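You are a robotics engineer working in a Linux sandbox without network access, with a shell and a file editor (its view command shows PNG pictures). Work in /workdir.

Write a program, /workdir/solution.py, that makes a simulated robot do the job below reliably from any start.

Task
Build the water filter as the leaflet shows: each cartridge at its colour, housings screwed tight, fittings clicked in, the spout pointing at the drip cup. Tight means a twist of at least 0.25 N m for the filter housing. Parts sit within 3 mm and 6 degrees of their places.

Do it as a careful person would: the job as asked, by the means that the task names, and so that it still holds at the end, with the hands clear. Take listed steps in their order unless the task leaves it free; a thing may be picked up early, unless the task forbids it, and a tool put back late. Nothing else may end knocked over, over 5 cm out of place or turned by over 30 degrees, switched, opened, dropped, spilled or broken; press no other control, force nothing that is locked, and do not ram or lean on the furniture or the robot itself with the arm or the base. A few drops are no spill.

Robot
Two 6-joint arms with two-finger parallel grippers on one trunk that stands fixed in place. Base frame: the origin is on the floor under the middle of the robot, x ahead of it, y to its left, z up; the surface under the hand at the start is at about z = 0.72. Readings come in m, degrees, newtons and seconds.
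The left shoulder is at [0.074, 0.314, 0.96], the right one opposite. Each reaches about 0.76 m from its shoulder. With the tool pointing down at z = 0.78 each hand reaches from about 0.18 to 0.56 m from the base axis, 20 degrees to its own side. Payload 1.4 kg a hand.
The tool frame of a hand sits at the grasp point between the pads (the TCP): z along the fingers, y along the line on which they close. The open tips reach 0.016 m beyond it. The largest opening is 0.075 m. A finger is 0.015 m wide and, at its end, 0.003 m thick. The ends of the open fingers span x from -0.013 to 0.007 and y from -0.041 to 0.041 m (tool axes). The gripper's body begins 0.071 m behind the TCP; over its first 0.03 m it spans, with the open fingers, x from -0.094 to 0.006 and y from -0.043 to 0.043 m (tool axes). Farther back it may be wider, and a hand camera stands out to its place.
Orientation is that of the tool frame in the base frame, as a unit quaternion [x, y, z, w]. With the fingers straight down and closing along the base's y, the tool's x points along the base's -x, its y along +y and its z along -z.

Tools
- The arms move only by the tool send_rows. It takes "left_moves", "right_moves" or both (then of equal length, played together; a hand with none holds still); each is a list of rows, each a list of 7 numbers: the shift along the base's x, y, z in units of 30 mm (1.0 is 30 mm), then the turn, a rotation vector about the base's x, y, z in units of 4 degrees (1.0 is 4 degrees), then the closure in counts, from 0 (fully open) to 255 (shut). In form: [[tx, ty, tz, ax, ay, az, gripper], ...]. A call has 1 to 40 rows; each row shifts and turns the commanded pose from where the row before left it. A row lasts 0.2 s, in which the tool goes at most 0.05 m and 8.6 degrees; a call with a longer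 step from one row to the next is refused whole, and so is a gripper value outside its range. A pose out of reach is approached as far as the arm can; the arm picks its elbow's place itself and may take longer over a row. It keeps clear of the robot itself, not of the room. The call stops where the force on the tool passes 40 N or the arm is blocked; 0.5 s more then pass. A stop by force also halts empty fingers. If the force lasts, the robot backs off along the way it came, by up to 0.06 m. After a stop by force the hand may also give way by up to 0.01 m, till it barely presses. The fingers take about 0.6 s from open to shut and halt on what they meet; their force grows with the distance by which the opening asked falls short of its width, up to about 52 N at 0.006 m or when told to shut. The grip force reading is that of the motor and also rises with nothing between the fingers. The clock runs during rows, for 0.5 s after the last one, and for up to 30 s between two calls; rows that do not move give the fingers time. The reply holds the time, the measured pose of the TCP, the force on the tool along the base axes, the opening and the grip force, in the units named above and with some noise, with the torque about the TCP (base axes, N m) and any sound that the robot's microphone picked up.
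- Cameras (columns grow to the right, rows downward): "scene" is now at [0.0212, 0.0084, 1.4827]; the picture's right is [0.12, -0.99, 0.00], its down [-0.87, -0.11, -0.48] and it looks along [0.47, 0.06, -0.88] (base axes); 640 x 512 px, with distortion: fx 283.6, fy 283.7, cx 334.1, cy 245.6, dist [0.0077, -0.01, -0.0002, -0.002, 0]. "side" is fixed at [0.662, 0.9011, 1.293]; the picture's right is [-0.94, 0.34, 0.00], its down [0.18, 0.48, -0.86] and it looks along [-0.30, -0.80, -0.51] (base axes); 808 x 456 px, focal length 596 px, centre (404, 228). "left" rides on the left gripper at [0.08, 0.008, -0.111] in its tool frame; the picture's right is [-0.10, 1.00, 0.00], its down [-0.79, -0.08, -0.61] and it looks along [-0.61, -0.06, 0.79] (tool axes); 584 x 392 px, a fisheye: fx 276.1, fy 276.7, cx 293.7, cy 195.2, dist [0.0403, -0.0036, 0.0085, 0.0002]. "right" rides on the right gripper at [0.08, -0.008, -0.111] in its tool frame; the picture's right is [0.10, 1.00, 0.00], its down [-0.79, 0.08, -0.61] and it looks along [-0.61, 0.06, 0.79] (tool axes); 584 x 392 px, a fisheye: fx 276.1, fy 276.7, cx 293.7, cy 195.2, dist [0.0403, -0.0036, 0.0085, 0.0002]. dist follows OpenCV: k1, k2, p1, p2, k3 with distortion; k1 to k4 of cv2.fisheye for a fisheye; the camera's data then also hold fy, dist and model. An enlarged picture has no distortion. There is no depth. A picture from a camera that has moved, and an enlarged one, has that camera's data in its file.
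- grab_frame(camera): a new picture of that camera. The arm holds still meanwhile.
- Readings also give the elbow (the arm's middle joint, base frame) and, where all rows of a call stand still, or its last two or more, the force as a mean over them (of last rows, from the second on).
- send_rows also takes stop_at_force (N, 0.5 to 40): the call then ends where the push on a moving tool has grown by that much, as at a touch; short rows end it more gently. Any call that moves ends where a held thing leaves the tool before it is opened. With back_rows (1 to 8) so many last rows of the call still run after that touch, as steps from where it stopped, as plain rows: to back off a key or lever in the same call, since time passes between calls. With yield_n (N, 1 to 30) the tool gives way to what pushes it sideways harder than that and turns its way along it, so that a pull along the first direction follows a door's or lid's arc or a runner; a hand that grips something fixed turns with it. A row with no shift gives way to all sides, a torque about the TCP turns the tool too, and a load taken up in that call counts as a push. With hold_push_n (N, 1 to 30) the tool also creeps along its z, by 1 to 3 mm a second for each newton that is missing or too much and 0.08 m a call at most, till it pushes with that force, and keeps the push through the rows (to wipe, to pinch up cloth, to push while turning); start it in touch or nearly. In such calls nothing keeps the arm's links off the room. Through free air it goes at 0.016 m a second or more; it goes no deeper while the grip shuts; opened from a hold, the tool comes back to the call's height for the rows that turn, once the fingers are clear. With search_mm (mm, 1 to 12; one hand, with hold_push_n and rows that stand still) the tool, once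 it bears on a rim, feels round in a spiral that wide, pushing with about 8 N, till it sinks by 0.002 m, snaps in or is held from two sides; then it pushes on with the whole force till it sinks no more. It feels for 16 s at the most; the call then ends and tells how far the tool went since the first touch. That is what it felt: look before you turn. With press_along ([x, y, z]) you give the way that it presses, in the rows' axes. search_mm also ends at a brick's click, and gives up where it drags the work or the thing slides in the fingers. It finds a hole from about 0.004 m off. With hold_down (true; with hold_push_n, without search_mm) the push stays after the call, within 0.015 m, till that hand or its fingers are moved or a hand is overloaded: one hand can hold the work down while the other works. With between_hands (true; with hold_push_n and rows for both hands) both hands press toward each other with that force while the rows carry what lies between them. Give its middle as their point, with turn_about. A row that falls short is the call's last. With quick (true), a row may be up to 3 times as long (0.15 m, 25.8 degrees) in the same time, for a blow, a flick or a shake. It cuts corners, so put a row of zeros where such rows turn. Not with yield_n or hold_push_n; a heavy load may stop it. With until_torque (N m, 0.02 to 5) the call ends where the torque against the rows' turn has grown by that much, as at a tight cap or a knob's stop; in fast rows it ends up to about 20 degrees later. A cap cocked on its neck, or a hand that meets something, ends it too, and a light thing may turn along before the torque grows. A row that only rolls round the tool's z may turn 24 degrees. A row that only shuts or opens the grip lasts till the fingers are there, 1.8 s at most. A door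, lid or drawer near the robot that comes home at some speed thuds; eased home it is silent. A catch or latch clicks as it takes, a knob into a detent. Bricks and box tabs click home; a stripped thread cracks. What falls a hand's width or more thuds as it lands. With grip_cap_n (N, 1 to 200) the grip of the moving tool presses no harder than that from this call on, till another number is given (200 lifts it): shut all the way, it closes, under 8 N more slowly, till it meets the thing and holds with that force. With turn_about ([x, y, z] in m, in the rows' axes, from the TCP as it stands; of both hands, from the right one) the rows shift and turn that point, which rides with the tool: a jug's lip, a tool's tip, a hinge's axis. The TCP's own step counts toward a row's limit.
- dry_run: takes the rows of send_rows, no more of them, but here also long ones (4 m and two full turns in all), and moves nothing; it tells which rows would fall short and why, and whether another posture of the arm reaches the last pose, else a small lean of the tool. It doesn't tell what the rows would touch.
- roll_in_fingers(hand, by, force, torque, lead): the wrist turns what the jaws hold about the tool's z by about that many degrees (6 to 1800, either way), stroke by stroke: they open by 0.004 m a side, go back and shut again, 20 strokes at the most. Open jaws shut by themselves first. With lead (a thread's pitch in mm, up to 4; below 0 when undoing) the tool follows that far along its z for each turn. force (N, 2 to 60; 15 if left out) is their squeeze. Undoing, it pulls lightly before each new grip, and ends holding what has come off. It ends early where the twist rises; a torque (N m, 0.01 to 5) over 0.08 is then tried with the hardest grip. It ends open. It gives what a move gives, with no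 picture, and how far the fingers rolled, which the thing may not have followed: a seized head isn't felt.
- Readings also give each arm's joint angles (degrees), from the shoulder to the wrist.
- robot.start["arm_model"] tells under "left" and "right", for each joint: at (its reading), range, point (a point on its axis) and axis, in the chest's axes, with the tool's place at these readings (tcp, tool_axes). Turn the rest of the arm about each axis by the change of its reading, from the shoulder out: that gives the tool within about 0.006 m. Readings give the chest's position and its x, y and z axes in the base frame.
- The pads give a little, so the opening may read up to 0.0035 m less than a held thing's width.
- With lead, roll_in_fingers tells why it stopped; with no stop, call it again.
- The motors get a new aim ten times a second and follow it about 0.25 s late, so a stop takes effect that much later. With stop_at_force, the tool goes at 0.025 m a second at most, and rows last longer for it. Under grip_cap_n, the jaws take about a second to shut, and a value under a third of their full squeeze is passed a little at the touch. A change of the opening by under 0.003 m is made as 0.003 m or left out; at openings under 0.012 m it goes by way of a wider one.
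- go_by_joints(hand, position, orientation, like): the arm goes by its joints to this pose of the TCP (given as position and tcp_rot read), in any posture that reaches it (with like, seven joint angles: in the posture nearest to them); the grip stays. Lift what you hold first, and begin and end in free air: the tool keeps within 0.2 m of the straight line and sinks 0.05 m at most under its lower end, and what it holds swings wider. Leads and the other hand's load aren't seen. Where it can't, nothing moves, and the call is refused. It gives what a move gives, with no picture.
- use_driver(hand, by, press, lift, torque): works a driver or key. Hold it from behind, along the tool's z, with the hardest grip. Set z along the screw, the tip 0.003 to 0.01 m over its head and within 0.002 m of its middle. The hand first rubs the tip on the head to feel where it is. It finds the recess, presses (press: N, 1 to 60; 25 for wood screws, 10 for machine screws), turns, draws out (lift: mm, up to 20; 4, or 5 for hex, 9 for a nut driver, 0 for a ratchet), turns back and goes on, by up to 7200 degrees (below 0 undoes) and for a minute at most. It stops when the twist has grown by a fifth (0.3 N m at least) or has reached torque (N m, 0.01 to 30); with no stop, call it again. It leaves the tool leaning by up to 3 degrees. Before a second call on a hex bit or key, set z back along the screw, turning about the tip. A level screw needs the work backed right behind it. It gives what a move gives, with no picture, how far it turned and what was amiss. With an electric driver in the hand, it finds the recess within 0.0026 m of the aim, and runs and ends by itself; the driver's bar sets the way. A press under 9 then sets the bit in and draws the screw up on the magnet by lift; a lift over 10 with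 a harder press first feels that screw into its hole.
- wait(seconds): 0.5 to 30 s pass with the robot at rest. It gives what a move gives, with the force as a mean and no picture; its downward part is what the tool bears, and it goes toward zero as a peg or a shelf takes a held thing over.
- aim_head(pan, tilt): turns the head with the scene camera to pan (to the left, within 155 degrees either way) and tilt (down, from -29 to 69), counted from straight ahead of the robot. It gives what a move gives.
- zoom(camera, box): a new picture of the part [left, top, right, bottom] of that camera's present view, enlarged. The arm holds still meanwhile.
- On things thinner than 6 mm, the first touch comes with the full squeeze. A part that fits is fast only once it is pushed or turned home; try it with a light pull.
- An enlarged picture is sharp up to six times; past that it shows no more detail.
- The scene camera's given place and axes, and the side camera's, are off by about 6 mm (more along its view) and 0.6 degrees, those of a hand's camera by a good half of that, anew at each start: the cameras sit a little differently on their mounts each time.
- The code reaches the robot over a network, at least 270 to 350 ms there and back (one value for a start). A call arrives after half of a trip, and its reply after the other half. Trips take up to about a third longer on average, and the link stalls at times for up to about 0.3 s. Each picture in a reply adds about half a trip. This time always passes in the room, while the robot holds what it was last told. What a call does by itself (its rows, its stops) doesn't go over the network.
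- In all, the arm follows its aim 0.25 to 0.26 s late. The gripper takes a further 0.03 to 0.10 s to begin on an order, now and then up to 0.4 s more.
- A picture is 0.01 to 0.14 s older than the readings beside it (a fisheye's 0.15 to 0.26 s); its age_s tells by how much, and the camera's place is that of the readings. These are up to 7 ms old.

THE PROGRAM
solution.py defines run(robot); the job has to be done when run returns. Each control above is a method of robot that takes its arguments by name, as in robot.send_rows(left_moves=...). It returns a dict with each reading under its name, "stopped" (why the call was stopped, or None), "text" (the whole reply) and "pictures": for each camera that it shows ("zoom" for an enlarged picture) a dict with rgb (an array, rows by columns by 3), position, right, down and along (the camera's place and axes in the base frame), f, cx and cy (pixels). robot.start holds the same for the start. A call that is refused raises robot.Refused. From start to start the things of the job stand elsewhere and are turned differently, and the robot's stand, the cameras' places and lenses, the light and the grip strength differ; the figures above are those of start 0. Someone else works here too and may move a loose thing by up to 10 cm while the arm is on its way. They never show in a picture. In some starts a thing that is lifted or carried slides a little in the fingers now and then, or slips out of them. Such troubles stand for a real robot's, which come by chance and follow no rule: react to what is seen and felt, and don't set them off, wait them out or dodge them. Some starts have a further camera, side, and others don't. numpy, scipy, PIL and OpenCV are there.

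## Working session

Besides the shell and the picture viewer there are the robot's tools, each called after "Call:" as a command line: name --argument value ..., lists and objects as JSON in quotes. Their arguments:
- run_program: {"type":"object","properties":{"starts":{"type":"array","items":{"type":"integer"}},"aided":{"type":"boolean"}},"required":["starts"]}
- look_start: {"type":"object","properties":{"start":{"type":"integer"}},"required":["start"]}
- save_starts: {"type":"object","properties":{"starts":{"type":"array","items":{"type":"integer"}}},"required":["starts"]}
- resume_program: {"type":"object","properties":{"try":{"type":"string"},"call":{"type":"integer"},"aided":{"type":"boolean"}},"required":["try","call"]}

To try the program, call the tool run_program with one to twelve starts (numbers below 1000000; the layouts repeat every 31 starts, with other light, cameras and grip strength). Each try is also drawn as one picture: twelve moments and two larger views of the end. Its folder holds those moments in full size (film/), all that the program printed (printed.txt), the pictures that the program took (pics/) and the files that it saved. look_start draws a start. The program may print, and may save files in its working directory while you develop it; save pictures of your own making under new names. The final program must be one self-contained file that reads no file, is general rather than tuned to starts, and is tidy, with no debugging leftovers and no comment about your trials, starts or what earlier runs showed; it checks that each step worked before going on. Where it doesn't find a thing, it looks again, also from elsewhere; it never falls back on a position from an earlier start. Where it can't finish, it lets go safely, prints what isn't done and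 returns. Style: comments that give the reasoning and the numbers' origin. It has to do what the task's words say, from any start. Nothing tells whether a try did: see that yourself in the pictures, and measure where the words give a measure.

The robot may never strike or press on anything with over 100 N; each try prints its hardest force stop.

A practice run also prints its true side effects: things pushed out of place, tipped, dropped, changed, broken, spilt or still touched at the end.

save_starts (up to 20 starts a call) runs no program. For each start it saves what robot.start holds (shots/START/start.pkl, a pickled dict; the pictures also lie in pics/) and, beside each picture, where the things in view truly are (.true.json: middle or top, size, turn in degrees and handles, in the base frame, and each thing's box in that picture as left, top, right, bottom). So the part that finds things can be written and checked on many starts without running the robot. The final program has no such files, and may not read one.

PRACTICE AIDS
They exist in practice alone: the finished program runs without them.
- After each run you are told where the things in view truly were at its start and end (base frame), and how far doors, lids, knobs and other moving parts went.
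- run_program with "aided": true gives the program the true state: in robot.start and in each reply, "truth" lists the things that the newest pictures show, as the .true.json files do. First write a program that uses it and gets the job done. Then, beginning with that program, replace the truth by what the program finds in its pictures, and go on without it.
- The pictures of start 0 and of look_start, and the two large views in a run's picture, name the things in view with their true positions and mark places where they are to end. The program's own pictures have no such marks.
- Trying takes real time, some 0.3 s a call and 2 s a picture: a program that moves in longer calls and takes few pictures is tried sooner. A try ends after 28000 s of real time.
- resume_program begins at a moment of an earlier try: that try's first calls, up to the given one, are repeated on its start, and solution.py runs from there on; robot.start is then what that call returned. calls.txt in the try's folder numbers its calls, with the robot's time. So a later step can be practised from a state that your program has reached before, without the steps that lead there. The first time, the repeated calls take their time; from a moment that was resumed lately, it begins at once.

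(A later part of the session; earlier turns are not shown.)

```bash
cd /workdir && cat src/k_job*
```

```text
from j_survey import *

# ----------------------------------------------------------------------------------------------
# The job
# ----------------------------------------------------------------------------------------------
ATTEMPTS = 9
SCREW_GRIP = 108 * MM   # so high on a housing that the fingers pass over the neighbours' discs


class Seat:
    """Where a thing is to end on its holder (mm, degrees), and how it gets there.

    gates: the heights above that place at which it has to find its way onto or into something, each
    with the seat whose thing forms that gate, if any. release: the height at which it is let go.
    proud: how much too high it may then look, which is well under the lowest gate."""

    def __init__(self, kind, place, gates, release, proud, turn=0):
        self.kind, self.gates, self.release, self.proud = kind, gates, release * MM, proud * MM
        self.T = pose(spin(2, turn * DEG), np.multiply(place, MM))
        self.rise = (gates[0][0] + 25 - max(release, 0)) * MM      # from the release to free air
        self.holder = self.thing = None
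        self.placed = self.done = False     # a housing or a fitting is placed first, and then made fast

    @property
    def place(self):
        return self.holder.T @ self.T

    @property
    def holds(self):
        """Whether its thing was last seen on it, however well it sat."""
        return bool(self.thing) and norm((self.thing.T - self.place)[:2, 3]) < 5 * MM

    @property
    def release_place(self):
        return shifted(self.place, Z * max(self.release, 0))


def leaflet_steps():
    """The seats, step by step. Within a step the leaflet leaves the order free."""
    rings = [Seat(RING, (x, COLLAR_Y, DECK), [(17.6, None)], 17.7, 4.5) for x in COLLAR_X]
    cartridges = [Seat(kind, (x, COLLAR_Y, DECK), [(24.6, None)], 1, 7) for kind, x in zip(CARTRIDGES, COLLAR_X)]
    discs = [Seat(DISC, (x, COLLAR_Y, DECK + CAP_TOP), [(10, under)], 0, 5) for under, x in zip(cartridges, COLLAR_X)]
    housings = [Seat(HOUSING, (x, COLLAR_Y, DECK + 4), [(111, under), (13.4, None)], 3, 11.5)
                for under, x in zip(discs, COLLAR_X)]
    cup = Seat(CUP, (FRAME_X, FRAME_Y, SHELF), [(4.4, None)], -1.5, 3)
    grid = Seat(GRID, (FRAME_X, FRAME_Y, SHELF + 4), [(15.6, None)], -2, 5)
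    knob, nipple, spout = (Seat(kind, (SOCKETS[name][0], SOCKET_Y, SOCKETS[name][1]), [(length, None)], 0, 3.5, 180)
                           for kind, name, length in ((KNOB, "knob", STEM), (NIPPLE, "nipple", STEM),
                                                      (SPOUT, "spout", SPOUT_STEM)))
    return [rings, cartridges, discs, housings, [cup], [grid], [knob, nipple], [spout]]


class Job(Surveyor):
    def __init__(self, robot):
        super().__init__(robot)
        self.refused = robot.Refused
        self.steps = leaflet_steps()
        self.seats = sum(self.steps, [])

    # ---- putting a thing on its seat

    def fetch(self, seat):
        """Takes the seat's thing, or else the easiest loose one of its kind, in a grip that serves there."""
        rise, used = seat.rise + 5 * MM, [other.thing for other in self.seats]
        thing = seat.thing or min((thing for thing in self.world.of_kind(seat.kind) if thing not in used),
                                  key=lambda thing: self.planner.effort(thing, seat.release_place, rise))
        for _ in range(6):
            goal, lift = seat.release_place, max(40 * MM, seat.rise if thing.holder else 0)
            wedged = thing.kind is RING and thing.T[2, 2] < np.cos(9 * DEG)     # it is first laid flat
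            other = thing if wedged else self.planner.hindrance(thing)
            if other:
                arm, grip, turn = self.planner.easiest(other, *self.planner.taking_costs(other, 40 * MM))
                self.pick(arm, other, grip, turn, 40 * MM)
                self.put_aside(arm)
                continue
            arm, grip, turn, target = self.planner.next_move(thing, lift, goal, rise)
            swivel = thing.kind is SPOUT and target is not goal
            self.pick(arm, thing, grip, turn, 0 if swivel else lift)
            if target is goal:
                return arm
            (self.swivel if swivel else self.put_down)(arm, target)
        raise Trouble("no grip serves for the " + thing.kind.name)

    def swivel(self, arm, T):
        """Turns the spout in its hole, as far as the way is free, till its outlet points as at pose T."""
        spout, (before, holder), tcp = arm.held, self.source, arm.tcp
        angles = np.linspace(0, wrap(heading(T[:3, 0]) - heading(before[:3, 0])), 32)
        path = np.array([turned(tcp, Z * angle, before[:3, 3]) for angle in angles])
        ease = self.world.ease(arm, arm.joints_for(path), arm.opening)[:, :len(RADII)].min(1)
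        stopped = arm.shake(path[np.logical_and.accumulate(ease > min(ease[0], 0.5) - 0.2)])
        self.let_go(arm)
        spout.T, spout.holder = pose(spin(2, heading(spout.T[:3, 0])), before[:3, 3]), holder
        done(stopped)

    def put_down(self, arm, T):
        if arm.held.kind is not SPOUT:
            return super().put_down(arm, T)
        block = self.world.of_kind(BLOCK)[0]
        seat = Seat(SPOUT, Z * BLOCK_TOP, [(SPOUT_STEM, None)], 0, 0, heading((inv(block.T) @ T)[:3, 0]) / DEG)
        seat.holder, spout = block, arm.held
        self.set_on(arm, seat)
        if (arm.tcp @ arm.in_hand - seat.place)[2, 3] > 5 * MM:
            raise Trouble("it does not go into its block")
        self.let_go(arm)
        spout.T, spout.holder = seat.place, block

    def take_aim(self, arm, seat, under, **doubts):
        """Looks at the held thing and the holder from one posture, so that the arm's errors drop out.
        Returns the pose to aim at, which follows the top of the thing underneath, since that may lean."""
        middle = apply(seat.holder.T, seat.T[:3, 3] * [1, 0.3, 0] + Z * 0.03)
        self.see_held(arm, **doubts)
        view = self.frame(arm, arm.held, disc_round(middle, 0.08))
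        doubt = self.see_holder(arm, view, seat.holder)
        aim = seat.place
        if under:
            T, play = under.place, 2 * MM if under.kind is DISC else 0.5 * MM
            found = self.locate(view, under.thing, doubt(T[:3, 3]) + spread([play, play, 0.3 * MM], 1.2 * DEG), T)
            note("under", found, T)
            if found.support > 0.4:
                top = Z * under.thing.shape.corners[:, 2].max() - Z * 5 * MM
                under.thing.T, aim = found.T, shifted(aim, (apply(found.T, top) - apply(T, top)) * [1, 1, 0])
            elif colour_match(view, under.thing.shape, T) < 0.2:
                under.placed, under.done, under.thing.lost = False, False, True
                raise Trouble("the %s has left its place" % under.kind.name)
        return aim

    def pass_gate(self, arm, seat, turn, gate, under):
        """Shakes the held thing down through a gate. Where it lands on the rim, the soft arm slides off
        sideways by some millimetres; then the aim is moved back by as much, and circles."""
        def goal(x, y, height):
            return shifted(aim @ turn, aim[:3, :3] @ [x, y, height]) @ inv(arm.in_hand)

        def place():
            T = inv(aim) @ arm.tcp @ arm.in_hand
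            note("at", T[:3, 3] / MM, T[:2, 2] / DEG, arm.force)
            return T[:2, 3], T[2, 3] if T[2, 2] > np.cos(7 * DEG) else gate      # tilted, it hangs on the rim

        blur = 3 * MM * (seat.kind is SPOUT)    # its mirror finish leaves its height in doubt
        low = max(gate - 9 * MM - blur / 2, seat.release)
        passed = max(gate - 3.5 * MM - blur, (gate + low) / 2 - blur)
        for attempt in range(3):
            aim = self.take_aim(arm, seat, under)
            self.settle(arm, goal(0, 0, gate + 10 * MM), arm.in_hand[:3, 3], 1.5 * MM)
            aim = self.take_aim(arm, seat, under)
            path = polyline(16, (0, 0, gate + 7 * MM), (0, 0, low))
            for radius in np.array([0, 1, 1.8, 2.6] + [3.6, 4.6] * (attempt > 0 and not under)) * MM:
                if radius:
                    k = np.arange(1, 25)[:, None]
                    circle = np.hstack([np.cos(0.7 * k), np.sin(0.7 * k), 0 * k]) * np.minimum(1, (24 - k) / 3)
                    path = path[-1] + np.minimum(1, k / 8) * (radius * circle - [*np.clip(miss, -5 * MM, 5 * MM), 0])
                done(arm.shake([goal(*point) for point in path]))
                miss, height = place()
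                if height < passed + MM:
                    self.see_held(arm)      # it may have slid up in the fingers instead
                    miss, height = place()
                if height < passed and (radius or norm(miss) < 2.5 * MM):
                    return lambda height: goal(0, 0, height), bool(radius)
                if norm(path[-1, :2] - miss) > 11 * MM:
                    break
            self.lift(arm, gate + 12 * MM - height)
        raise Trouble("it does not go in")

    def click(self, arm, seat):
        """Pushes a fitting harder and harder, up to the 30 N that any push fit needs, till it is heard
        to snap. Either way it is left in its socket."""
        for force in (8, 14, 20, 25, 30, 34, 37):
            stopped = arm.exert(force * DOWN, arm.in_hand[:3, 3])
            note("push", force, arm.force, arm.clicked, stopped)
            if arm.clicked or stopped:
                break
        arm.relax()
        seat.placed, seat.done, seat.thing.holder = True, arm.clicked, self.base
        self.let_go(arm)
        if not seat.done:
            raise Trouble("it does not click in")
        if not self.sits(arm, seat, seat.proud):    # it is locked now, and must not be pulled at
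            print("The %s has clicked in, but is not seen to sit straight." % seat.kind.name)
        seat.thing.T, seat.thing.lost = seat.place, False

    def push_home(self, seat):
        """Takes a fitting that stands in its socket anew, in a grip that can push harder."""
        thing = seat.thing
        arm, grip, turn = self.planner.easiest(thing, *self.planner.taking_costs(thing, push=35))
        self.pick(arm, thing, grip, turn, 0)
        self.click(arm, seat)

    def measure(self, arm, view, seat):
        """How a seat's thing lies relative to it; None if it isn't seen there."""
        thing = seat.thing
        self.see_holder(arm, view, self.base)
        found = self.locate(view, thing, spread(np.array([2, 2, 5]) * MM, 3 * DEG), seat.place)
        T = inv(seat.place) @ found.T
        note("seated", thing.kind.name, found.support, found.count, T[:3, 3] / MM, T[:2, 2] / DEG, heading(T[:3, 0]) / DEG)
        if found.support < 0.5:
            return None
        thing.T = found.T
        return T

    def sits(self, arm, seat, proud):
        """Whether a thing is on its seat; a doubtful picture is followed by others from elsewhere."""
        thing = seat.thing
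        thing.T = seat.place
        view = self.frame(arm, thing, disc_round(thing.T[:3, 3], 0.09))
        for look in range(3):
            T = self.measure(arm, view, seat)
            askew = T is not None and not thing.kind.round and abs(wrap(heading(T[:3, 0]), np.pi)) > 5.5 * DEG
            if T is not None and norm(T[:2, 3]) < 3.5 * MM and T[2, 3] < proud and T[2, 2] > np.cos(5.5 * DEG) and not askew:
                thing.T = seat.place @ pose(None, Z * max(T[2, 3], 0) * (thing.kind is HOUSING))
                return True
            if thing.kind is RING and T is not None and T[2, 2] < np.cos(9 * DEG):
                break
            if look < 2:
                arm, view = self.look_from_elsewhere(thing.centre, 0.1, 0.18, 0.3)
        thing.lost = T is None
        return False

    def set_on(self, arm, seat):
        if seat.kind is RING:
            return self.hook_ring(arm, seat)
        turn = self.bring(arm, seat.release_place, seat.rise)
        for k, (gate, under) in enumerate(seat.gates):
            goal, skewed = self.pass_gate(arm, seat, turn, gate * MM, under)
            lower = (seat.gates[k + 1][0] + 17) * MM if k + 1 < len(seat.gates) else seat.release
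            if skewed or lower < gate * MM - 9 * MM:
                done(arm.ease_to(goal(lower)))

    def hook_ring(self, arm, seat):
        """The inner finger can't pass the collar's rim, so a ring has to fall the rest of the way. One that
        catches the rim as it falls will wedge: its far half is dipped round the collar and drawn against
        it, and it is let go only when a picture shows that half under the rim."""
        def goal(up, out):
            T = seat.release_place @ turn @ inv(arm.in_hand) @ dip
            return shifted(T, (Z * up + unit((seat.place[:3, 3] - apply(T, TIP)) * [1, 1, 0]) * out) * MM)

        far = Y * np.sign(arm.in_hand[1, 3])
        dip = turned(np.eye(4), np.cross(arm.in_hand[:3, 2], far) * 8 * DEG, TIP)
        turn = self.bring(arm, seat.release_place, seat.rise, dip)
        half = spin(2, np.array([-70, 0, 70]) * DEG) @ unit(far @ arm.in_hand[:3, :3] * [1, 1, 0]) * 24.4 * MM
        for _ in range(4):
            self.take_aim(arm, seat, None)
            self.settle(arm, goal(13, 1.5), arm.in_hand[:3, 3], 1.3 * MM)
            self.take_aim(arm, seat, None)
            path = polyline(16, (13, 1.5), (8, 1.5), (2.5, 1.5), (0, -1.5), (-1, -1.5))
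            done(arm.shake([goal(up, out) for up, out in path]))
            before = inv(seat.place) @ arm.tcp @ arm.in_hand
            self.take_aim(arm, seat, None, fresh=True, bend=5)
            T = inv(seat.place) @ arm.tcp @ arm.in_hand
            note("hook", *[np.array([[*unit(T[:2, :3] @ half[1])], [*unit(T[:2, :3] @ np.cross(Z, half[1]))]]) @ x for x in (before[:2, 3] / MM, T[:2, 3] / MM, T[:2, 2] / DEG)], before[2, 3] / MM, T[2, 3] / MM, apply(T, half)[:, 2] / MM)
            if apply(T, half)[:, 2].max() < 15.5 * MM and norm(T[:2, 3]) < 2.3 * MM and T[2, 2] > np.cos(12 * DEG):
                return
            self.lift(arm, 20 * MM)
        raise Trouble("it does not go round the collar")

    def claim_ring(self, seat):
        """A ring that hangs on a collar belongs to that seat, however it got there. Unless it still rests
        on the rim, it counts as placed; in doubt, one try takes it for this and another for that."""
        for ring in self.world.of_kind(RING):
            T = inv(seat.place) @ ring.T
            if norm(T[:2, 3]) < 7 * MM:
                for other in self.seats:
                    other.thing = None if other.thing is ring else other.thing
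                high_side = T[2, 3] + 26.5 * MM * norm(T[:2, 2])
                seat.thing, ring.holder = ring, self.base
                seat.placed = high_side < (17.3 + self.planner.whim * self.draw.uniform(-4, 4)) * MM

    def press_ring(self, seat):
        """Frees a ring that is wedged round its collar. The front corner of the shut fingertips follows
        the collar's wall (radius 23 mm) down onto the ring's high side, stepping out past the rim."""
        def goal(radius, up):
            R = attitude(ways + np.pi, leans)
            corner = spin(2, ways) @ X * radius * MM + Z * up * MM
            return poses(R, seat.place[:3, 3] + corner - R @ np.array([5, 0, 16]) * MM)

        ring, arm = seat.thing, self.active
        if (ring.T - seat.place)[2, 3] > seat.proud or not arm:
            aside, leans = (v.ravel() * DEG for v in np.meshgrid(np.arange(-60, 61, 10), [0, 10, 20]))
            ways, ring.T = heading(-ring.T[:3, 2]) + aside, seat.place
            costs = {arm: self.world.stance_costs(arm, goal(25, 9), SPARE - 2 * MM, 35 * MM, True) + 3 * aside ** 2
                     + leans + self.planner.whim * self.draw.random(len(aside)) for arm in self.arms.values()}
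            arm = min(costs, key=lambda arm: costs[arm].min())
            k = np.argmin(costs[arm])
            note("press", costs[arm][k], arm.hand, aside[k] / DEG, leans[k] / DEG)
            self.hover(arm, goal(25, 9)[k], 40 * MM, 0)
            for up in (35, 27):
                self.see_holder(arm, self.frame(arm, ring, disc_round(ring.centre, 0.08)), self.base)
                self.settle(arm, goal(24.3, up)[k], TIP, 1.3 * MM)
            path = polyline(18, (24.3, 27), (24.3, 17), (25.3, 14), (23.5, 8))
            done(arm.shake([goal(*point)[k] for point in path]))
            note("pressed", (apply(arm.tcp, TIP) - apply(goal(23.5, 8)[k], TIP)) / MM)
            self.rise_clear(arm)
        seat.done = self.sits(arm, seat, seat.proud)
        if not seat.done:
            raise Trouble("it is wedged on its collar")

    def install(self, seat):
        """Puts a thing on its seat. One that did not sit the last time is taken off and put on anew."""
        arm = self.fetch(seat)
        seat.thing = arm.held
        self.set_on(arm, seat)
        if seat.kind in FITTINGS:
            return self.click(arm, seat)
        self.let_go(arm)
        seat.thing.holder = self.base
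        if not self.sits(arm, seat, seat.proud):
            raise Trouble("it does not sit as it should")
        seat.placed, seat.done, seat.thing.lost = True, seat.kind is not HOUSING, False

    # ---- screwing

    def screw_grip(self, thing, lean, bearing):
        R = attitude(bearing, lean)
        return poses(R, thing.T[:3, 3] + Z * SCREW_GRIP - R @ PAD)

    def stroke(self, thing):
        """The arm, lean and range of bearings that give the longest free stroke round a housing."""
        strokes = []
        for arm in self.arms.values():
            bearings = heading(thing.T[:3, 3] - waist(arm.hand)) + np.arange(-110, 111, 5) * DEG
            for lean in np.arange(0, 51, 10) * DEG:
                costs = self.world.stance_costs(arm, self.screw_grip(thing, lean, bearings), 0.068, 45 * MM)
                for first in range(len(bearings)):
                    for last in range(first + 4, len(bearings)):
                        worst = costs[first:last + 1].max()
                        strokes.append((worst + 2 / (bearings[last] - bearings[first]) + (lean > 41 * DEG),
                                        arm, lean, bearings[last], bearings[first]))
        cost, *stroke = min(strokes, key=lambda s: s[0] + self.planner.whim * self.draw.random())
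        note("STROKE", cost, stroke[0].hand, np.array(stroke[1:]) / DEG)
        if not np.isfinite(cost):
            raise Trouble("no room to turn it")
        return stroke

    def tighten(self, arm):
        """Whether a housing holds against well over the 0.25 N m asked for. The aim creeps on round its
        axis by 0.6 degrees a row, so that the arm's lag adds no more than 0.2 N m to the stop's torque."""
        arm.grip(0, grip_cap_n=40)
        tcp = arm.tcp
        joints = np.array([arm.exact_joints_for(turned(tcp, -Z * k * 0.6 * DEG, apply(tcp, PAD))) for k in range(24)])
        stopped = arm.send(arm.aim + joints[1:] - joints[0], until_torque=0.36)
        note("tighten", str(stopped)[:17], wrap(heading(tcp[:3, 1]) - heading(arm.tcp[:3, 1])) / DEG)
        arm.relax()
        return "torque" in str(stopped)

    def screw(self, seat):
        """Turns a housing down in strokes: two turns of a 4 mm thread. The grip of a stroke slips at
        0.5 N m, so that the end of the thread can't be rammed."""
        thing = seat.thing
        arm, lean, start, end = self.stroke(thing)
        self.hover(arm, self.screw_grip(thing, lean, start), 45 * MM, 0.068)
        self.settle(arm, shifted(self.screw_grip(thing, lean, start), Z * 35 * MM), PAD, 2.5 * MM)
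        turned_by, tight, stalls = 0.0, False, 0
        while not tight and turned_by < 1300 * DEG and stalls < 4:
            view = self.frame(arm, thing, disc_round(thing.T[:3, 3], 0.08))
            self.see_holder(arm, view, self.base)
            found = self.locate(view, thing, spread(np.array([1, 1, 2]) * MM, DEG))
            note("housing", found, thing.T, (inv(seat.place) @ found.T)[:3, 3] / MM)
            if found.support > 0.5:
                thing.T = pose(thing.T[:3, :3], found.T[:3, 3])
            done(arm.ease_to(self.screw_grip(thing, lean, start), 5 * MM))
            arm.grip(0, grip_cap_n=25 if turned_by < 850 * DEG else 40)
            bearings = np.linspace(start, end, int((start - end) / (5 * DEG)) + 2)
            path = [shifted(T, -Z * MM * (1 + 4 * (start - b) / (2 * np.pi)))
                    for b, T in zip(bearings, self.screw_grip(thing, lean, bearings))]
            before = heading(arm.tcp[:3, 1])
            stopped = arm.follow([arm.exact_joints_for(T) for T in path[1:]], 0.15, until_torque=0.3)
            note("stroke", wrap(before - heading(arm.tcp[:3, 1])) / DEG, arm.torque[2], str(stopped)[:17])
            if stopped:
                tight, stalls = self.tighten(arm), stalls + 1
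            else:
                arm.relax()
            gone = (before - heading(arm.tcp[:3, 1]) + 0.5) % (2 * np.pi) - 0.5
            turned_by += gone
            arm.grip(0.068)
            thing.T = shifted(thing.T, -Z * 4 * MM * gone / (2 * np.pi))
            back = np.linspace(start - gone, start, int(gone / (8 * DEG)) + 3)[1:]
            done(arm.follow([arm.exact_joints_for(T) for T in self.screw_grip(thing, lean, back)], 0.2))
        self.rise_clear(arm)
        seat.done = self.sits(arm, seat, 3 * MM) and tight
        if not seat.done:
            raise Trouble("it is not screwed down tight")

    # ---- the whole

    def recover(self):
        """Brings the working hand into the clear, empties it, and finds whatever has gone missing."""
        arm = self.active
        if arm and arm.held:
            if arm.opening < SHUT:
                arm.drop()
            else:
                with suppress(Trouble):
                    self.see_held(arm, fresh=True)
        if arm and not arm.held and arm.opening < arm.width + SPARE / 2:
            arm.grip(min(arm.width + SPARE, OPEN))
        if arm:
            self.rise_clear(arm)
        if arm and arm.held:
            self.put_aside(arm)
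        for thing in self.world.things:
            if thing.lost:
                self.find_again(thing)

    def persist(self, step, *arguments):
        """Tries a step till it works, each time a little differently."""
        self.world.sore = []
        for attempt in range(ATTEMPTS):
            self.planner.whim = 0.15 * attempt
            try:
                self.recover()
                return step(*arguments)
            except (Trouble, self.refused) as trouble:
                note("TROUBLE", step.__name__, trouble)
                self.world.sore += [(arm, arm.q) for arm in self.arms.values() if arm is self.active]
                last = trouble
        raise Trouble(str(last))

    def advance(self):
        """Works on the first seat that is not done. If its thing can't be had, the step's others go first."""
        for seat in self.steps[0]:
            if not seat.done:
                self.claim_ring(seat)
        step, seat = next((step, seat) for step in self.steps for seat in step if not seat.done)
        seat.placed &= seat.holds
        make_fast = {RING: self.press_ring, HOUSING: self.screw}.get(seat.kind, self.push_home)
        try:
            (make_fast if seat.placed else self.install)(seat)
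        except Trouble:
            step.sort(key=lambda other: other is seat and not seat.thing)
            raise

    def order_seats(self):
        """Far seats first, as seen from where the things lie, so that none is built in."""
        for step in self.steps:
            source = np.mean([thing.centre for seat in step for thing in self.world.of_kind(seat.kind)], 0)
            for seat in step:
                seat.holder = self.base
            step.sort(key=lambda seat: -norm(seat.place[:3, 3] - source))

    def build(self):
        for step in (self.wake, self.learn_arms, self.take_stock, self.order_seats):
            self.persist(step)
        for _ in range(2 * len(self.seats)):
            if not all(seat.done for seat in self.seats):
                self.persist(self.advance)

    def withdraw(self):
        """Empties the hands and folds the arms. As a last resort, a held thing is lowered till it touches."""
        for thing in self.world.things:
            thing.lost = False
        try:
            self.persist(lambda: self.active and self.park(self.active))
        except Trouble:
            arm = self.active
            if arm and arm.held:
                down = arm.joints_for(np.array([shifted(arm.tcp, -Z * k * 0.01) for k in range(25)]))
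                arm.follow(down[joint_room(down) > 0], stop_at_force=12)
                self.let_go(arm)
            raise


def run(robot):
    job = Job(robot)
    for stage in (job.build, job.withdraw):
        try:
            stage()
        except (Trouble, robot.Refused) as trouble:
            print("Stopped:", trouble)
    undone = [seat.kind.name + " (in place, but not fast)" * seat.placed for seat in job.seats if not seat.done]
    print("Not done: " + ", ".join(undone) if undone else "The water filter is built.")
```

```bash
cd /workdir && cat src/i_hands.py src/h_plan.py
```

```text
from h_plan import *

# ----------------------------------------------------------------------------------------------
# Moving, looking, picking up and putting down
# ----------------------------------------------------------------------------------------------


def done(stopped):
    if stopped:
        raise Trouble(stopped)


def waiting_posture(arm):
    return arm.joints_for(pose(attitude(0, 25 * DEG), [0.25, 0.3 * SIDE[arm.hand], 1.03]))


def disc_round(point, radius):
    return point + radius * np.array([X, -X, Y, -Y])


class Hands:
    def __init__(self, robot):
        self.arms = {hand: Arm(robot, hand) for hand in SIDE}
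        self.world = World()
        self.planner = Planner(self.world, self.arms.values())
        self.draw = np.random.default_rng(3)
        self.base = None
        self.active = None      # the arm that is not in its waiting posture
        self.source = None      # the pose and the holder that the held thing was taken from
        self.clear = 0.0        # the height to which its TCP must rise before it may go elsewhere

    # ---- moving

    def go(self, arm, q, speed=0.2):
        if self.active is not arm:
            if self.active:
                self.park(self.active)
            arm.agree()
        self.active, self.clear = arm, 0.0
        legs = self.world.route(arm, q) if joint_room(q) > 0 else None
        if legs is None:
            note("noway", joint_room(q) / DEG, self.world.ease(arm, np.array([arm.q, q]), arm.opening).min(1), q / DEG, arm.q / DEG)
            raise Trouble("no free way")
        for leg in legs:
            done(arm.follow([leg], speed))

    def park(self, arm):
        self.go(arm, waiting_posture(arm))
        self.active = None

    def settle(self, arm, T, point, tolerance):
        """Lands at a pose in free air, until a point of the tool frame is where that pose puts it."""
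        for landing in range(4):
            if landing == 3:
                arm.agree()
            done(arm.land(T))
            miss = apply(arm.tcp, point) - apply(T, point)
            note("land", miss / MM)
            if norm(miss * [1, 1, 0.6]) < tolerance:
                break
            if norm(miss) > 12 * MM:
                self.bump(arm)

    def bump(self, arm):
        """The arm is held up by something, so the loose things next to it may have been pushed."""
        centres = balls(arm, arm.q[None], arm.opening)[1][0]
        for thing in self.world.others(arm.held):
            if thing.kind.grips and thing.loose and (self.world.distances(centres, [thing]) - RADII).min() < 12 * MM:
                thing.lost = True
                if thing.holder:
                    thing.holder.lost = True
        raise Trouble("something is in the way")

    def lift(self, arm, rise):
        way = Z if arm.held else upward(arm.tcp)
        while joint_room(arm.joints_for(shifted(arm.tcp, way * rise))) < 0 < rise:
            rise -= 5 * MM
        if rise > 0:
            done(arm.ease_to(shifted(arm.tcp, way * rise), 6 * MM))

    def hover(self, arm, T, rise, opening):
        """Goes to `rise` above a pose that lies among things, and sets the fingers for it."""
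        self.go(arm, arm.joints_for(shifted(T, upward(T) * rise)))
        arm.width = opening - SPARE
        arm.grip(opening)
        self.clear = arm.tcp[2, 3]

    def rise_clear(self, arm):
        if self.clear:
            self.lift(arm, self.clear - arm.tcp[2, 3])
        self.clear = 0.0

    # ---- looking

    def shoot(self, arm, points):
        view = arm.shoot(points)
        if arm.held:
            arm.held.T = view.T @ inv(arm.mount) @ arm.in_hand
        return view

    def frame(self, arm, thing, *more):
        """A picture that takes in a thing and more points."""
        if arm.held:
            arm.held.T = arm.tcp @ arm.in_hand
        return self.shoot(arm, np.vstack([thing.centre + 1.2 * (thing.corners - thing.centre), *more]))

    def viewpoints(self, arm, point, near, far, count):
        """Free postures, high over the table, from which the camera sees a point beside the fingers."""
        n, uniform = 4000, self.draw.uniform
        R = attitude(heading(point - waist(arm.hand)) + uniform(-80, 80, n) * DEG, uniform(-15, 50, n) * DEG,
                     uniform(-70, 70, n) * DEG)
        ray = unit(np.stack([uniform(-0.55, 0.55, n), uniform(-0.85, -0.28, n), np.ones(n)], 1))
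        T = poses(R, point - np.einsum("nij,nj->ni", R, apply(arm.mount, ray * uniform(near, far, (n, 1)))))
        q = arm.joints_for(T[T[:, 2, 3] > 0.91])
        q = q[joint_room(q) > 6 * DEG][:3 * count]
        return q[self.world.ease(arm, q, arm.opening).min(1) > 3][:count] if len(q) else q

    def look_from_elsewhere(self, point, radius, near=0.22, far=0.36):
        """The arm and a picture of the surroundings of a point, from a new side."""
        arms = sorted(self.arms.values(), key=lambda a: norm(point - waist(a.hand)) - 0.15 * (a is self.active))
        for arm in arms:
            for q in self.viewpoints(arm, point, near, far, 3)[:1]:
                self.go(arm, q)
                return arm, self.shoot(arm, disc_round(point, radius))
        raise Trouble("no place to look from")

    def locate(self, view, thing, cov, T=None):
        """Fits a thing in a view, leaving out the edges that other things hide."""
        cover([view], self.world.others(thing))
        T = thing.T if T is None else T
        found = fit(view, thing.shape, T, cov)
        for wider in (1.5, 2.5):
            if found.support < 0.7:
                found = max(found, fit(view, thing.shape, T, cov * wider ** 2), key=lambda f: f.support)
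        return found

    def see_holder(self, arm, view, holder):
        """Places the base or the block, and what rides on it, as this hand sees it now. Returns a
        function that gives the covariance of that at any point."""
        place = holder.T[:3, 3]
        level = pose(spin(2, heading(holder.T[:3, 0])), [*place[:2], TABLE]) @ holder.kind.rests[0]
        found = self.locate(view, holder, arm.doubt(place) + spread([2 * MM, 2 * MM, MM], [0, 0, DEG]), level)
        note(holder.kind.name, found, holder.T)
        if found.support < 0.4 and found.count > 60:
            holder.lost = True
            raise Trouble("the %s is not where it was" % holder.kind.name)
        if found.support > 0.4:
            self.world.move(holder, found.T)
        return lambda point: about(point, place) @ found.cov @ about(point, place).T

    def see_loose(self, arm, view, thing):
        """Places a thing that is not held as this hand sees it now. Returns how much too high it looks."""
        place = thing.T[:3, 3]
        if thing.kind is SPOUT and thing.holder:    # its mirror finish shows its turn, but not its place
            cov = self.see_holder(arm, view, thing.holder)(place) + spread(0.3 * MM, np.array([0.7, 0.7, 4]) * DEG)
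        else:
            cov = arm.doubt(place) + about_centre(thing.shape, thing.T, [4, 4, 1], [1.5, 1.5, 4])
        found, *flipped = (self.locate(view, thing, cov, T) for T in both_ways(thing.kind, thing.T))
        note("loose", found, thing.T, colour_match(view, thing.shape, found.T), [round(f.support, 2) for f in flipped])
        if flipped and flipped[0].support > max(found.support + 0.1, 0.7):
            thing.T = rested(thing.kind, flipped[0].T)
            raise Trouble("it lies the other way round")
        if found.support < 0.45 or found.support * colour_match(view, thing.shape, found.T) ** 0.5 < 0.38:
            thing.lost = True
            raise Trouble("it is not where it was")
        thing.T = rested(thing.kind, found.T)
        return apply(found.T, thing.shape.centre) - thing.centre

    def see_held(self, arm, fresh=False, bend=1):
        """Measures how the thing sits in the fingers. Unless it is freshly taken, it is believed to have
        slid or tipped between the pads only where that suits the picture clearly better. bend: by how
        many degrees it may have turned out of the plane of the pads."""
        thing, view = arm.held, self.frame(arm, arm.held)
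        tcp = view.T @ inv(arm.mount)
        M = about(thing.T[:3, 3], apply(tcp, TIP)) @ np.kron(np.eye(2), tcp[:3, :3])
        cov = M @ spread(np.array([3, 0.7, 3]) * MM, np.array([bend, 4, 1]) * DEG) @ M.T
        found = self.locate(view, thing, cov)
        if not fresh:
            steady = self.locate(view, thing, cov / 25)
            found = steady if steady.support > found.support - 0.06 else found
        note("held", found, thing.T)
        slid = norm(apply(found.T @ inv(thing.T), apply(tcp, TIP)) - apply(tcp, TIP))
        if found.support < 0.4 and found.count > 15 or slid > (30 if found.support > 0.8 else 15) * MM:
            raise Trouble("it is not seen in the fingers")
        thing.T, arm.in_hand = found.T, inv(tcp) @ found.T

    # ---- picking up and putting down

    def pick(self, arm, thing, grip, turn, lift):
        relative = turn @ grip.T
        goal, opening = thing.T @ relative, min(grip.width + SPARE, OPEN)
        rise = rise_for(thing, thing.T, goal)
        self.hover(arm, goal, rise, opening)
        arm.width = grip.width
        offset = self.see_loose(arm, self.frame(arm, thing), thing)
        if not np.isfinite(self.world.stance_costs(arm, (thing.T @ relative)[None], opening, rise, True)[0]):
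            raise Trouble("seen from close by, that grip has no room")
        goal = shifted(thing.T @ relative, offset)
        self.settle(arm, shifted(goal, upward(goal) * (rise - 10 * MM)), TIP, 2.5 * MM)
        for tolerance in np.array([1.6, 2.4, 3.2, 4, 4]) * MM:      # far out, each landing is a new draw
            done(arm.ease_to(goal))
            miss = norm(apply(arm.tcp, TIP) - apply(goal, TIP))
            note("down", (apply(arm.tcp, TIP) - apply(goal, TIP)) / MM)
            if not tolerance < miss < 10 * MM:
                break
        if miss > 4 * MM:
            self.bump(arm)
        arm.grip(0, grip_cap_n=thing.kind.squeeze)
        note("grip", arm.opening / MM, arm.squeeze, difference(arm.tcp, goal))
        if not max(grip.width - 4 * MM, SHUT) < arm.opening < grip.width + 3 * MM:      # the pads give by 3.5 mm
            thing.lost = True
            raise Trouble("the fingers did not close on it")
        self.source = thing.T, thing.holder
        thing.T, thing.holder = shifted(thing.T, offset), None
        arm.hold(thing)
        self.lift(arm, lift)
        self.clear = 0.0
        self.see_held(arm, fresh=True)

    def turn_costs(self, arm, T, rise, tilt=np.eye(4)):
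        """What it costs to put the held thing at pose T, for each of its turns. The tool may be wanted
        tilted from there."""
        thing, before = arm.held, arm.held.T
        arm.held, thing.T = None, T
        tcp = T @ thing.kind.turns @ inv(arm.in_hand) @ tilt
        costs = self.world.stance_costs(arm, tcp, min(arm.width + SPARE, OPEN), rise, True)
        arm.held, thing.T = thing, before
        return costs

    def bring(self, arm, T, rise, tilt=np.eye(4)):
        """Carries the held thing to `rise` above pose T. Returns the turn about its z that suits best."""
        costs = self.turn_costs(arm, T, rise, tilt)
        if not np.isfinite(costs.min()):
            raise Trouble("it can't be put there with this grip")
        turn = arm.held.kind.turns[np.argmin(costs)]
        self.go(arm, arm.joints_for(shifted(T @ turn @ inv(arm.in_hand) @ tilt, Z * rise)), 0.15)
        self.clear = arm.tcp[2, 3]
        return turn

    def let_go(self, arm):
        thing = arm.held
        arm.hold(None)
        thing.T = arm.tcp @ arm.in_hand
        arm.grip(min(arm.width + SPARE, OPEN))
        self.lift(arm, rise_for(thing, thing.T, arm.tcp))
        self.clear = 0.0

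    def put_down(self, arm, T):
        """Leaves the held thing on the table. The aim lies 2 mm deep, so that it surely touches."""
        thing = arm.held
        T = T @ self.bring(arm, T, 35 * MM)
        self.see_held(arm)
        self.settle(arm, shifted(T @ inv(arm.in_hand), Z * 15 * MM), arm.in_hand[:3, 3], 4 * MM)
        done(arm.ease_to(shifted(T @ inv(arm.in_hand), Z * -2 * MM)))
        self.let_go(arm)
        thing.T = pose(T[:3, :3], [*thing.T[:2, 3], T[2, 3]])
        self.see_loose(arm, self.frame(arm, thing), thing)

    def put_aside(self, arm):
        """Leaves the held thing wherever there is room near by; failing that, where it came from."""
        thing = arm.held
        thing.T = arm.tcp @ arm.in_hand
        rests = self.planner.spare_rests(thing)
        costs = [self.turn_costs(arm, T, 35 * MM).min() + 3 * norm(T[:3, 3] - thing.T[:3, 3])
                 + 4 * self.planner.whim * self.draw.random() for T in rests]
        if np.isfinite(min(costs, default=np.inf)):
            self.put_down(arm, rests[int(np.argmin(costs))])
        else:
            self.put_down(arm, self.source[0])
            thing.holder = self.source[1]
from g_find import *

# ----------------------------------------------------------------------------------------------
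# Choosing grips. Where no one grip serves both where a thing is and where it is to go, it is put
# down on the table on the way, turned or stood up, and taken anew by either hand.
# ----------------------------------------------------------------------------------------------
EASY = 3.5      # a move that costs less needs no stop on the way
STOP = 1.5      # what a stop costs


def rise_for(thing, T, tcp):
    """How far the hand has to come down from above, for fingertips and thing to be clear at first."""
    top = apply(T, thing.shape.corners)[:, 2].max()
    return np.maximum(top + 25 * MM - tcp[..., 2, 3], 35 * MM)


def spout_stands(block, count):
    return block.T @ poses(spin(2, np.arange(count) * 2 * np.pi / count), Z * BLOCK_TOP * MM)


class Planner:
    def __init__(self, world, arms):
        self.world, self.arms = world, list(arms)
        self.draw = np.random.default_rng(2)
        self.whim = 0.0     # noise on the costs, so that a step that failed is tried another way

    def grip_costs(self, thing, T, rise=0.0, allowed=True, push=0.0, lenient=False):
        """For each arm and grip of a thing at pose T: what its best turn costs, and which turn that is.
        If the thing is to be pushed down, the soft wrist must not give so far that it counts as blocked."""
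        kind, before = thing.kind, thing.T
        costs = np.full((len(self.arms), len(kind.grips), len(kind.turns)), np.inf)
        thing.T = T
        for arm, row, mask in zip(self.arms, costs, np.broadcast_to(allowed, costs.shape[:2])):
            grips = [grip for grip, wanted in zip(kind.grips, mask) if wanted]
            if grips:
                tcp = (T @ kind.turns @ np.array([grip.T for grip in grips])[:, None]).reshape(-1, 4, 4)
                opening = np.repeat([min(grip.width + SPARE, OPEN) for grip in grips], len(kind.turns))
                cost = self.world.stance_costs(arm, tcp, opening, np.maximum(rise_for(thing, T, tcp), rise), lenient)
                for k in np.flatnonzero(np.isfinite(cost)) if push else ():
                    cost[k] += (norm(arm.lead_for(arm.joints_for(tcp[k]), push * DOWN, T[:3, 3])) / (22 * DEG)) ** 4
                row[mask] = cost.reshape(len(grips), -1)
        thing.T = before
        costs += self.whim * self.draw.random(costs.shape)
        return costs.min(2), costs.argmin(2)

    def taking_costs(self, thing, rise=0.0, push=0.0):
        """The same for a thing where it is. If it is hemmed in, the margins are given up."""
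        for lenient in (False, True):
            costs, turns = self.grip_costs(thing, thing.T, rise, push=push, lenient=lenient)
            if np.isfinite(costs).any():
                break
        return costs, turns

    def final_costs(self, thing, goal, rise, allowed=True):
        suits = np.array([grip.cost for grip in thing.kind.grips])
        return self.grip_costs(thing, goal, rise, allowed & np.isfinite(suits), 25 * (thing.kind in FITTINGS))[0] + suits

    def gap(self, thing, other, rise=0.0):
        """The gap between a thing, raised by so much, and another."""
        return self.world.distances(apply(other.T, other.shape.skin[:, :3]) - Z * rise, [thing]).min()

    def hindrance(self, thing):
        """A loose thing that lies on this one or leaves no room for the fingers; None if none does."""
        others = [t for t in self.world.others(thing) if t.kind.grips and not t.holder and self.gap(thing, t) < 0.04]
        if others and np.isfinite(self.grip_costs(thing, thing.T)[0]).any():
            others = [t for t in others if min(self.gap(thing, t, rise) for rise in (8 * MM, 16 * MM))
                      < min(self.gap(thing, t), 0) - 1.5 * MM]
        return min((t for t in others if np.isfinite(self.grip_costs(t, t.T)[0]).any()),
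                   key=lambda t: self.gap(thing, t), default=None)

    def easiest(self, thing, costs, turns):
        """The arm, grip and turn with the least cost. If there is none, the thing wants a closer look."""
        if not np.isfinite(costs.min()):
            thing.lost = True
            raise Trouble("no grip serves for the " + thing.kind.name)
        a, g = np.unravel_index(np.argmin(costs), costs.shape)
        note("PLAN", thing.kind.name, costs.min(), self.arms[a].hand, g, turns[a, g])
        return self.arms[a], thing.kind.grips[g], thing.kind.turns[turns[a, g]]

    def effort(self, thing, goal, rise):
        """A measure by which to take the easiest of several things first."""
        here = self.taking_costs(thing)[0]
        return min((here + self.final_costs(thing, goal, rise, np.isfinite(here))).min(), EASY + STOP + here.min())

    def spare_rests(self, thing, spots=12):
        """Poses in which the thing could be left: on the roomiest parts of the table, or for the spout,
        which can't stand, in its block."""
        if thing.kind is SPOUT:
            return list(spout_stands(self.world.of_kind(BLOCK)[0], 12))
        others = self.world.others(thing) + self.world.room[1:] + [self.world.platform]
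        grid = np.stack(np.meshgrid(np.arange(0.26, 0.55, 0.02), np.arange(-0.4, 0.45, 0.02), TABLE + 0.005), -1)
        grid = grid.reshape(-1, 3)
        room = self.world.distances(grid, others) + self.draw.random(len(grid)) * 0.01
        rests, level = [], TABLE + 2 * MM * (thing.kind is RING)    # fingertips may reach below a ring
        for _ in range(spots):
            spot = grid[np.argmax(room)] * [1, 1, 0] + Z * level
            room[np.linalg.norm(grid - spot, axis=1) < 0.075] = -1
            for rest in thing.kind.rests:
                ways = headings(thing.kind, rest)
                for R in spin(2, ways[::len(ways) // 8 or 1] + self.draw.random()):
                    T = pose(R, spot - R @ apply(rest, thing.shape.centre) * [1, 1, 0]) @ rest
                    if self.world.distances(apply(T, thing.shape.skin[:, :3]), others).min() > 12 * MM:
                        rests.append(T)
        return rests

    def next_move(self, thing, lift, goal, rise):
        """The first move of the cheapest way to the goal: arm, grip, turn, and where to put the thing."""
        here, turns = self.taking_costs(thing, lift)
        there = self.final_costs(thing, goal, rise)
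        first, target = here + there, goal
        if first.min() > EASY and np.isfinite(here).any() and np.isfinite(there).any():
            # The grips that serve at either end are enough for one stop; only two stops need them all.
            for allowed in (np.isfinite(here) | np.isfinite(there), True):
                rests = self.spare_rests(thing)
                costs = np.array([here] + [self.grip_costs(thing, T, allowed=allowed)[0] for T in rests] + [there])
                flat = costs.reshape(len(costs), -1)
                moves = np.array([(row + flat).min(1) for row in flat]) + STOP
                if thing.kind is SPOUT:     # it stays in its block, and is swivelled by a quarter turn at most
                    outlets = np.array([thing.T] + rests)[:, :3, 0]
                    moves[:-1, :-1][outlets @ outlets.T < -0.1] = np.inf
                total, after = dijkstra(np.where(np.isfinite(moves), moves, 0), indices=len(flat) - 1,
                                        return_predecessors=True)
                note("stops", thing.kind.name, len(rests), total[0], after[0], after[after[0]] if after[0] >= 0 else -1)
                if np.isfinite(total[0]):
                    first, target = here + costs[after[0]], (rests + [goal])[after[0] - 1]
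                    break
        note("target", target is goal, target[:3, 3], np.isfinite(here).sum(), np.isfinite(there).sum())
        return *self.easiest(thing, first, turns), target
```

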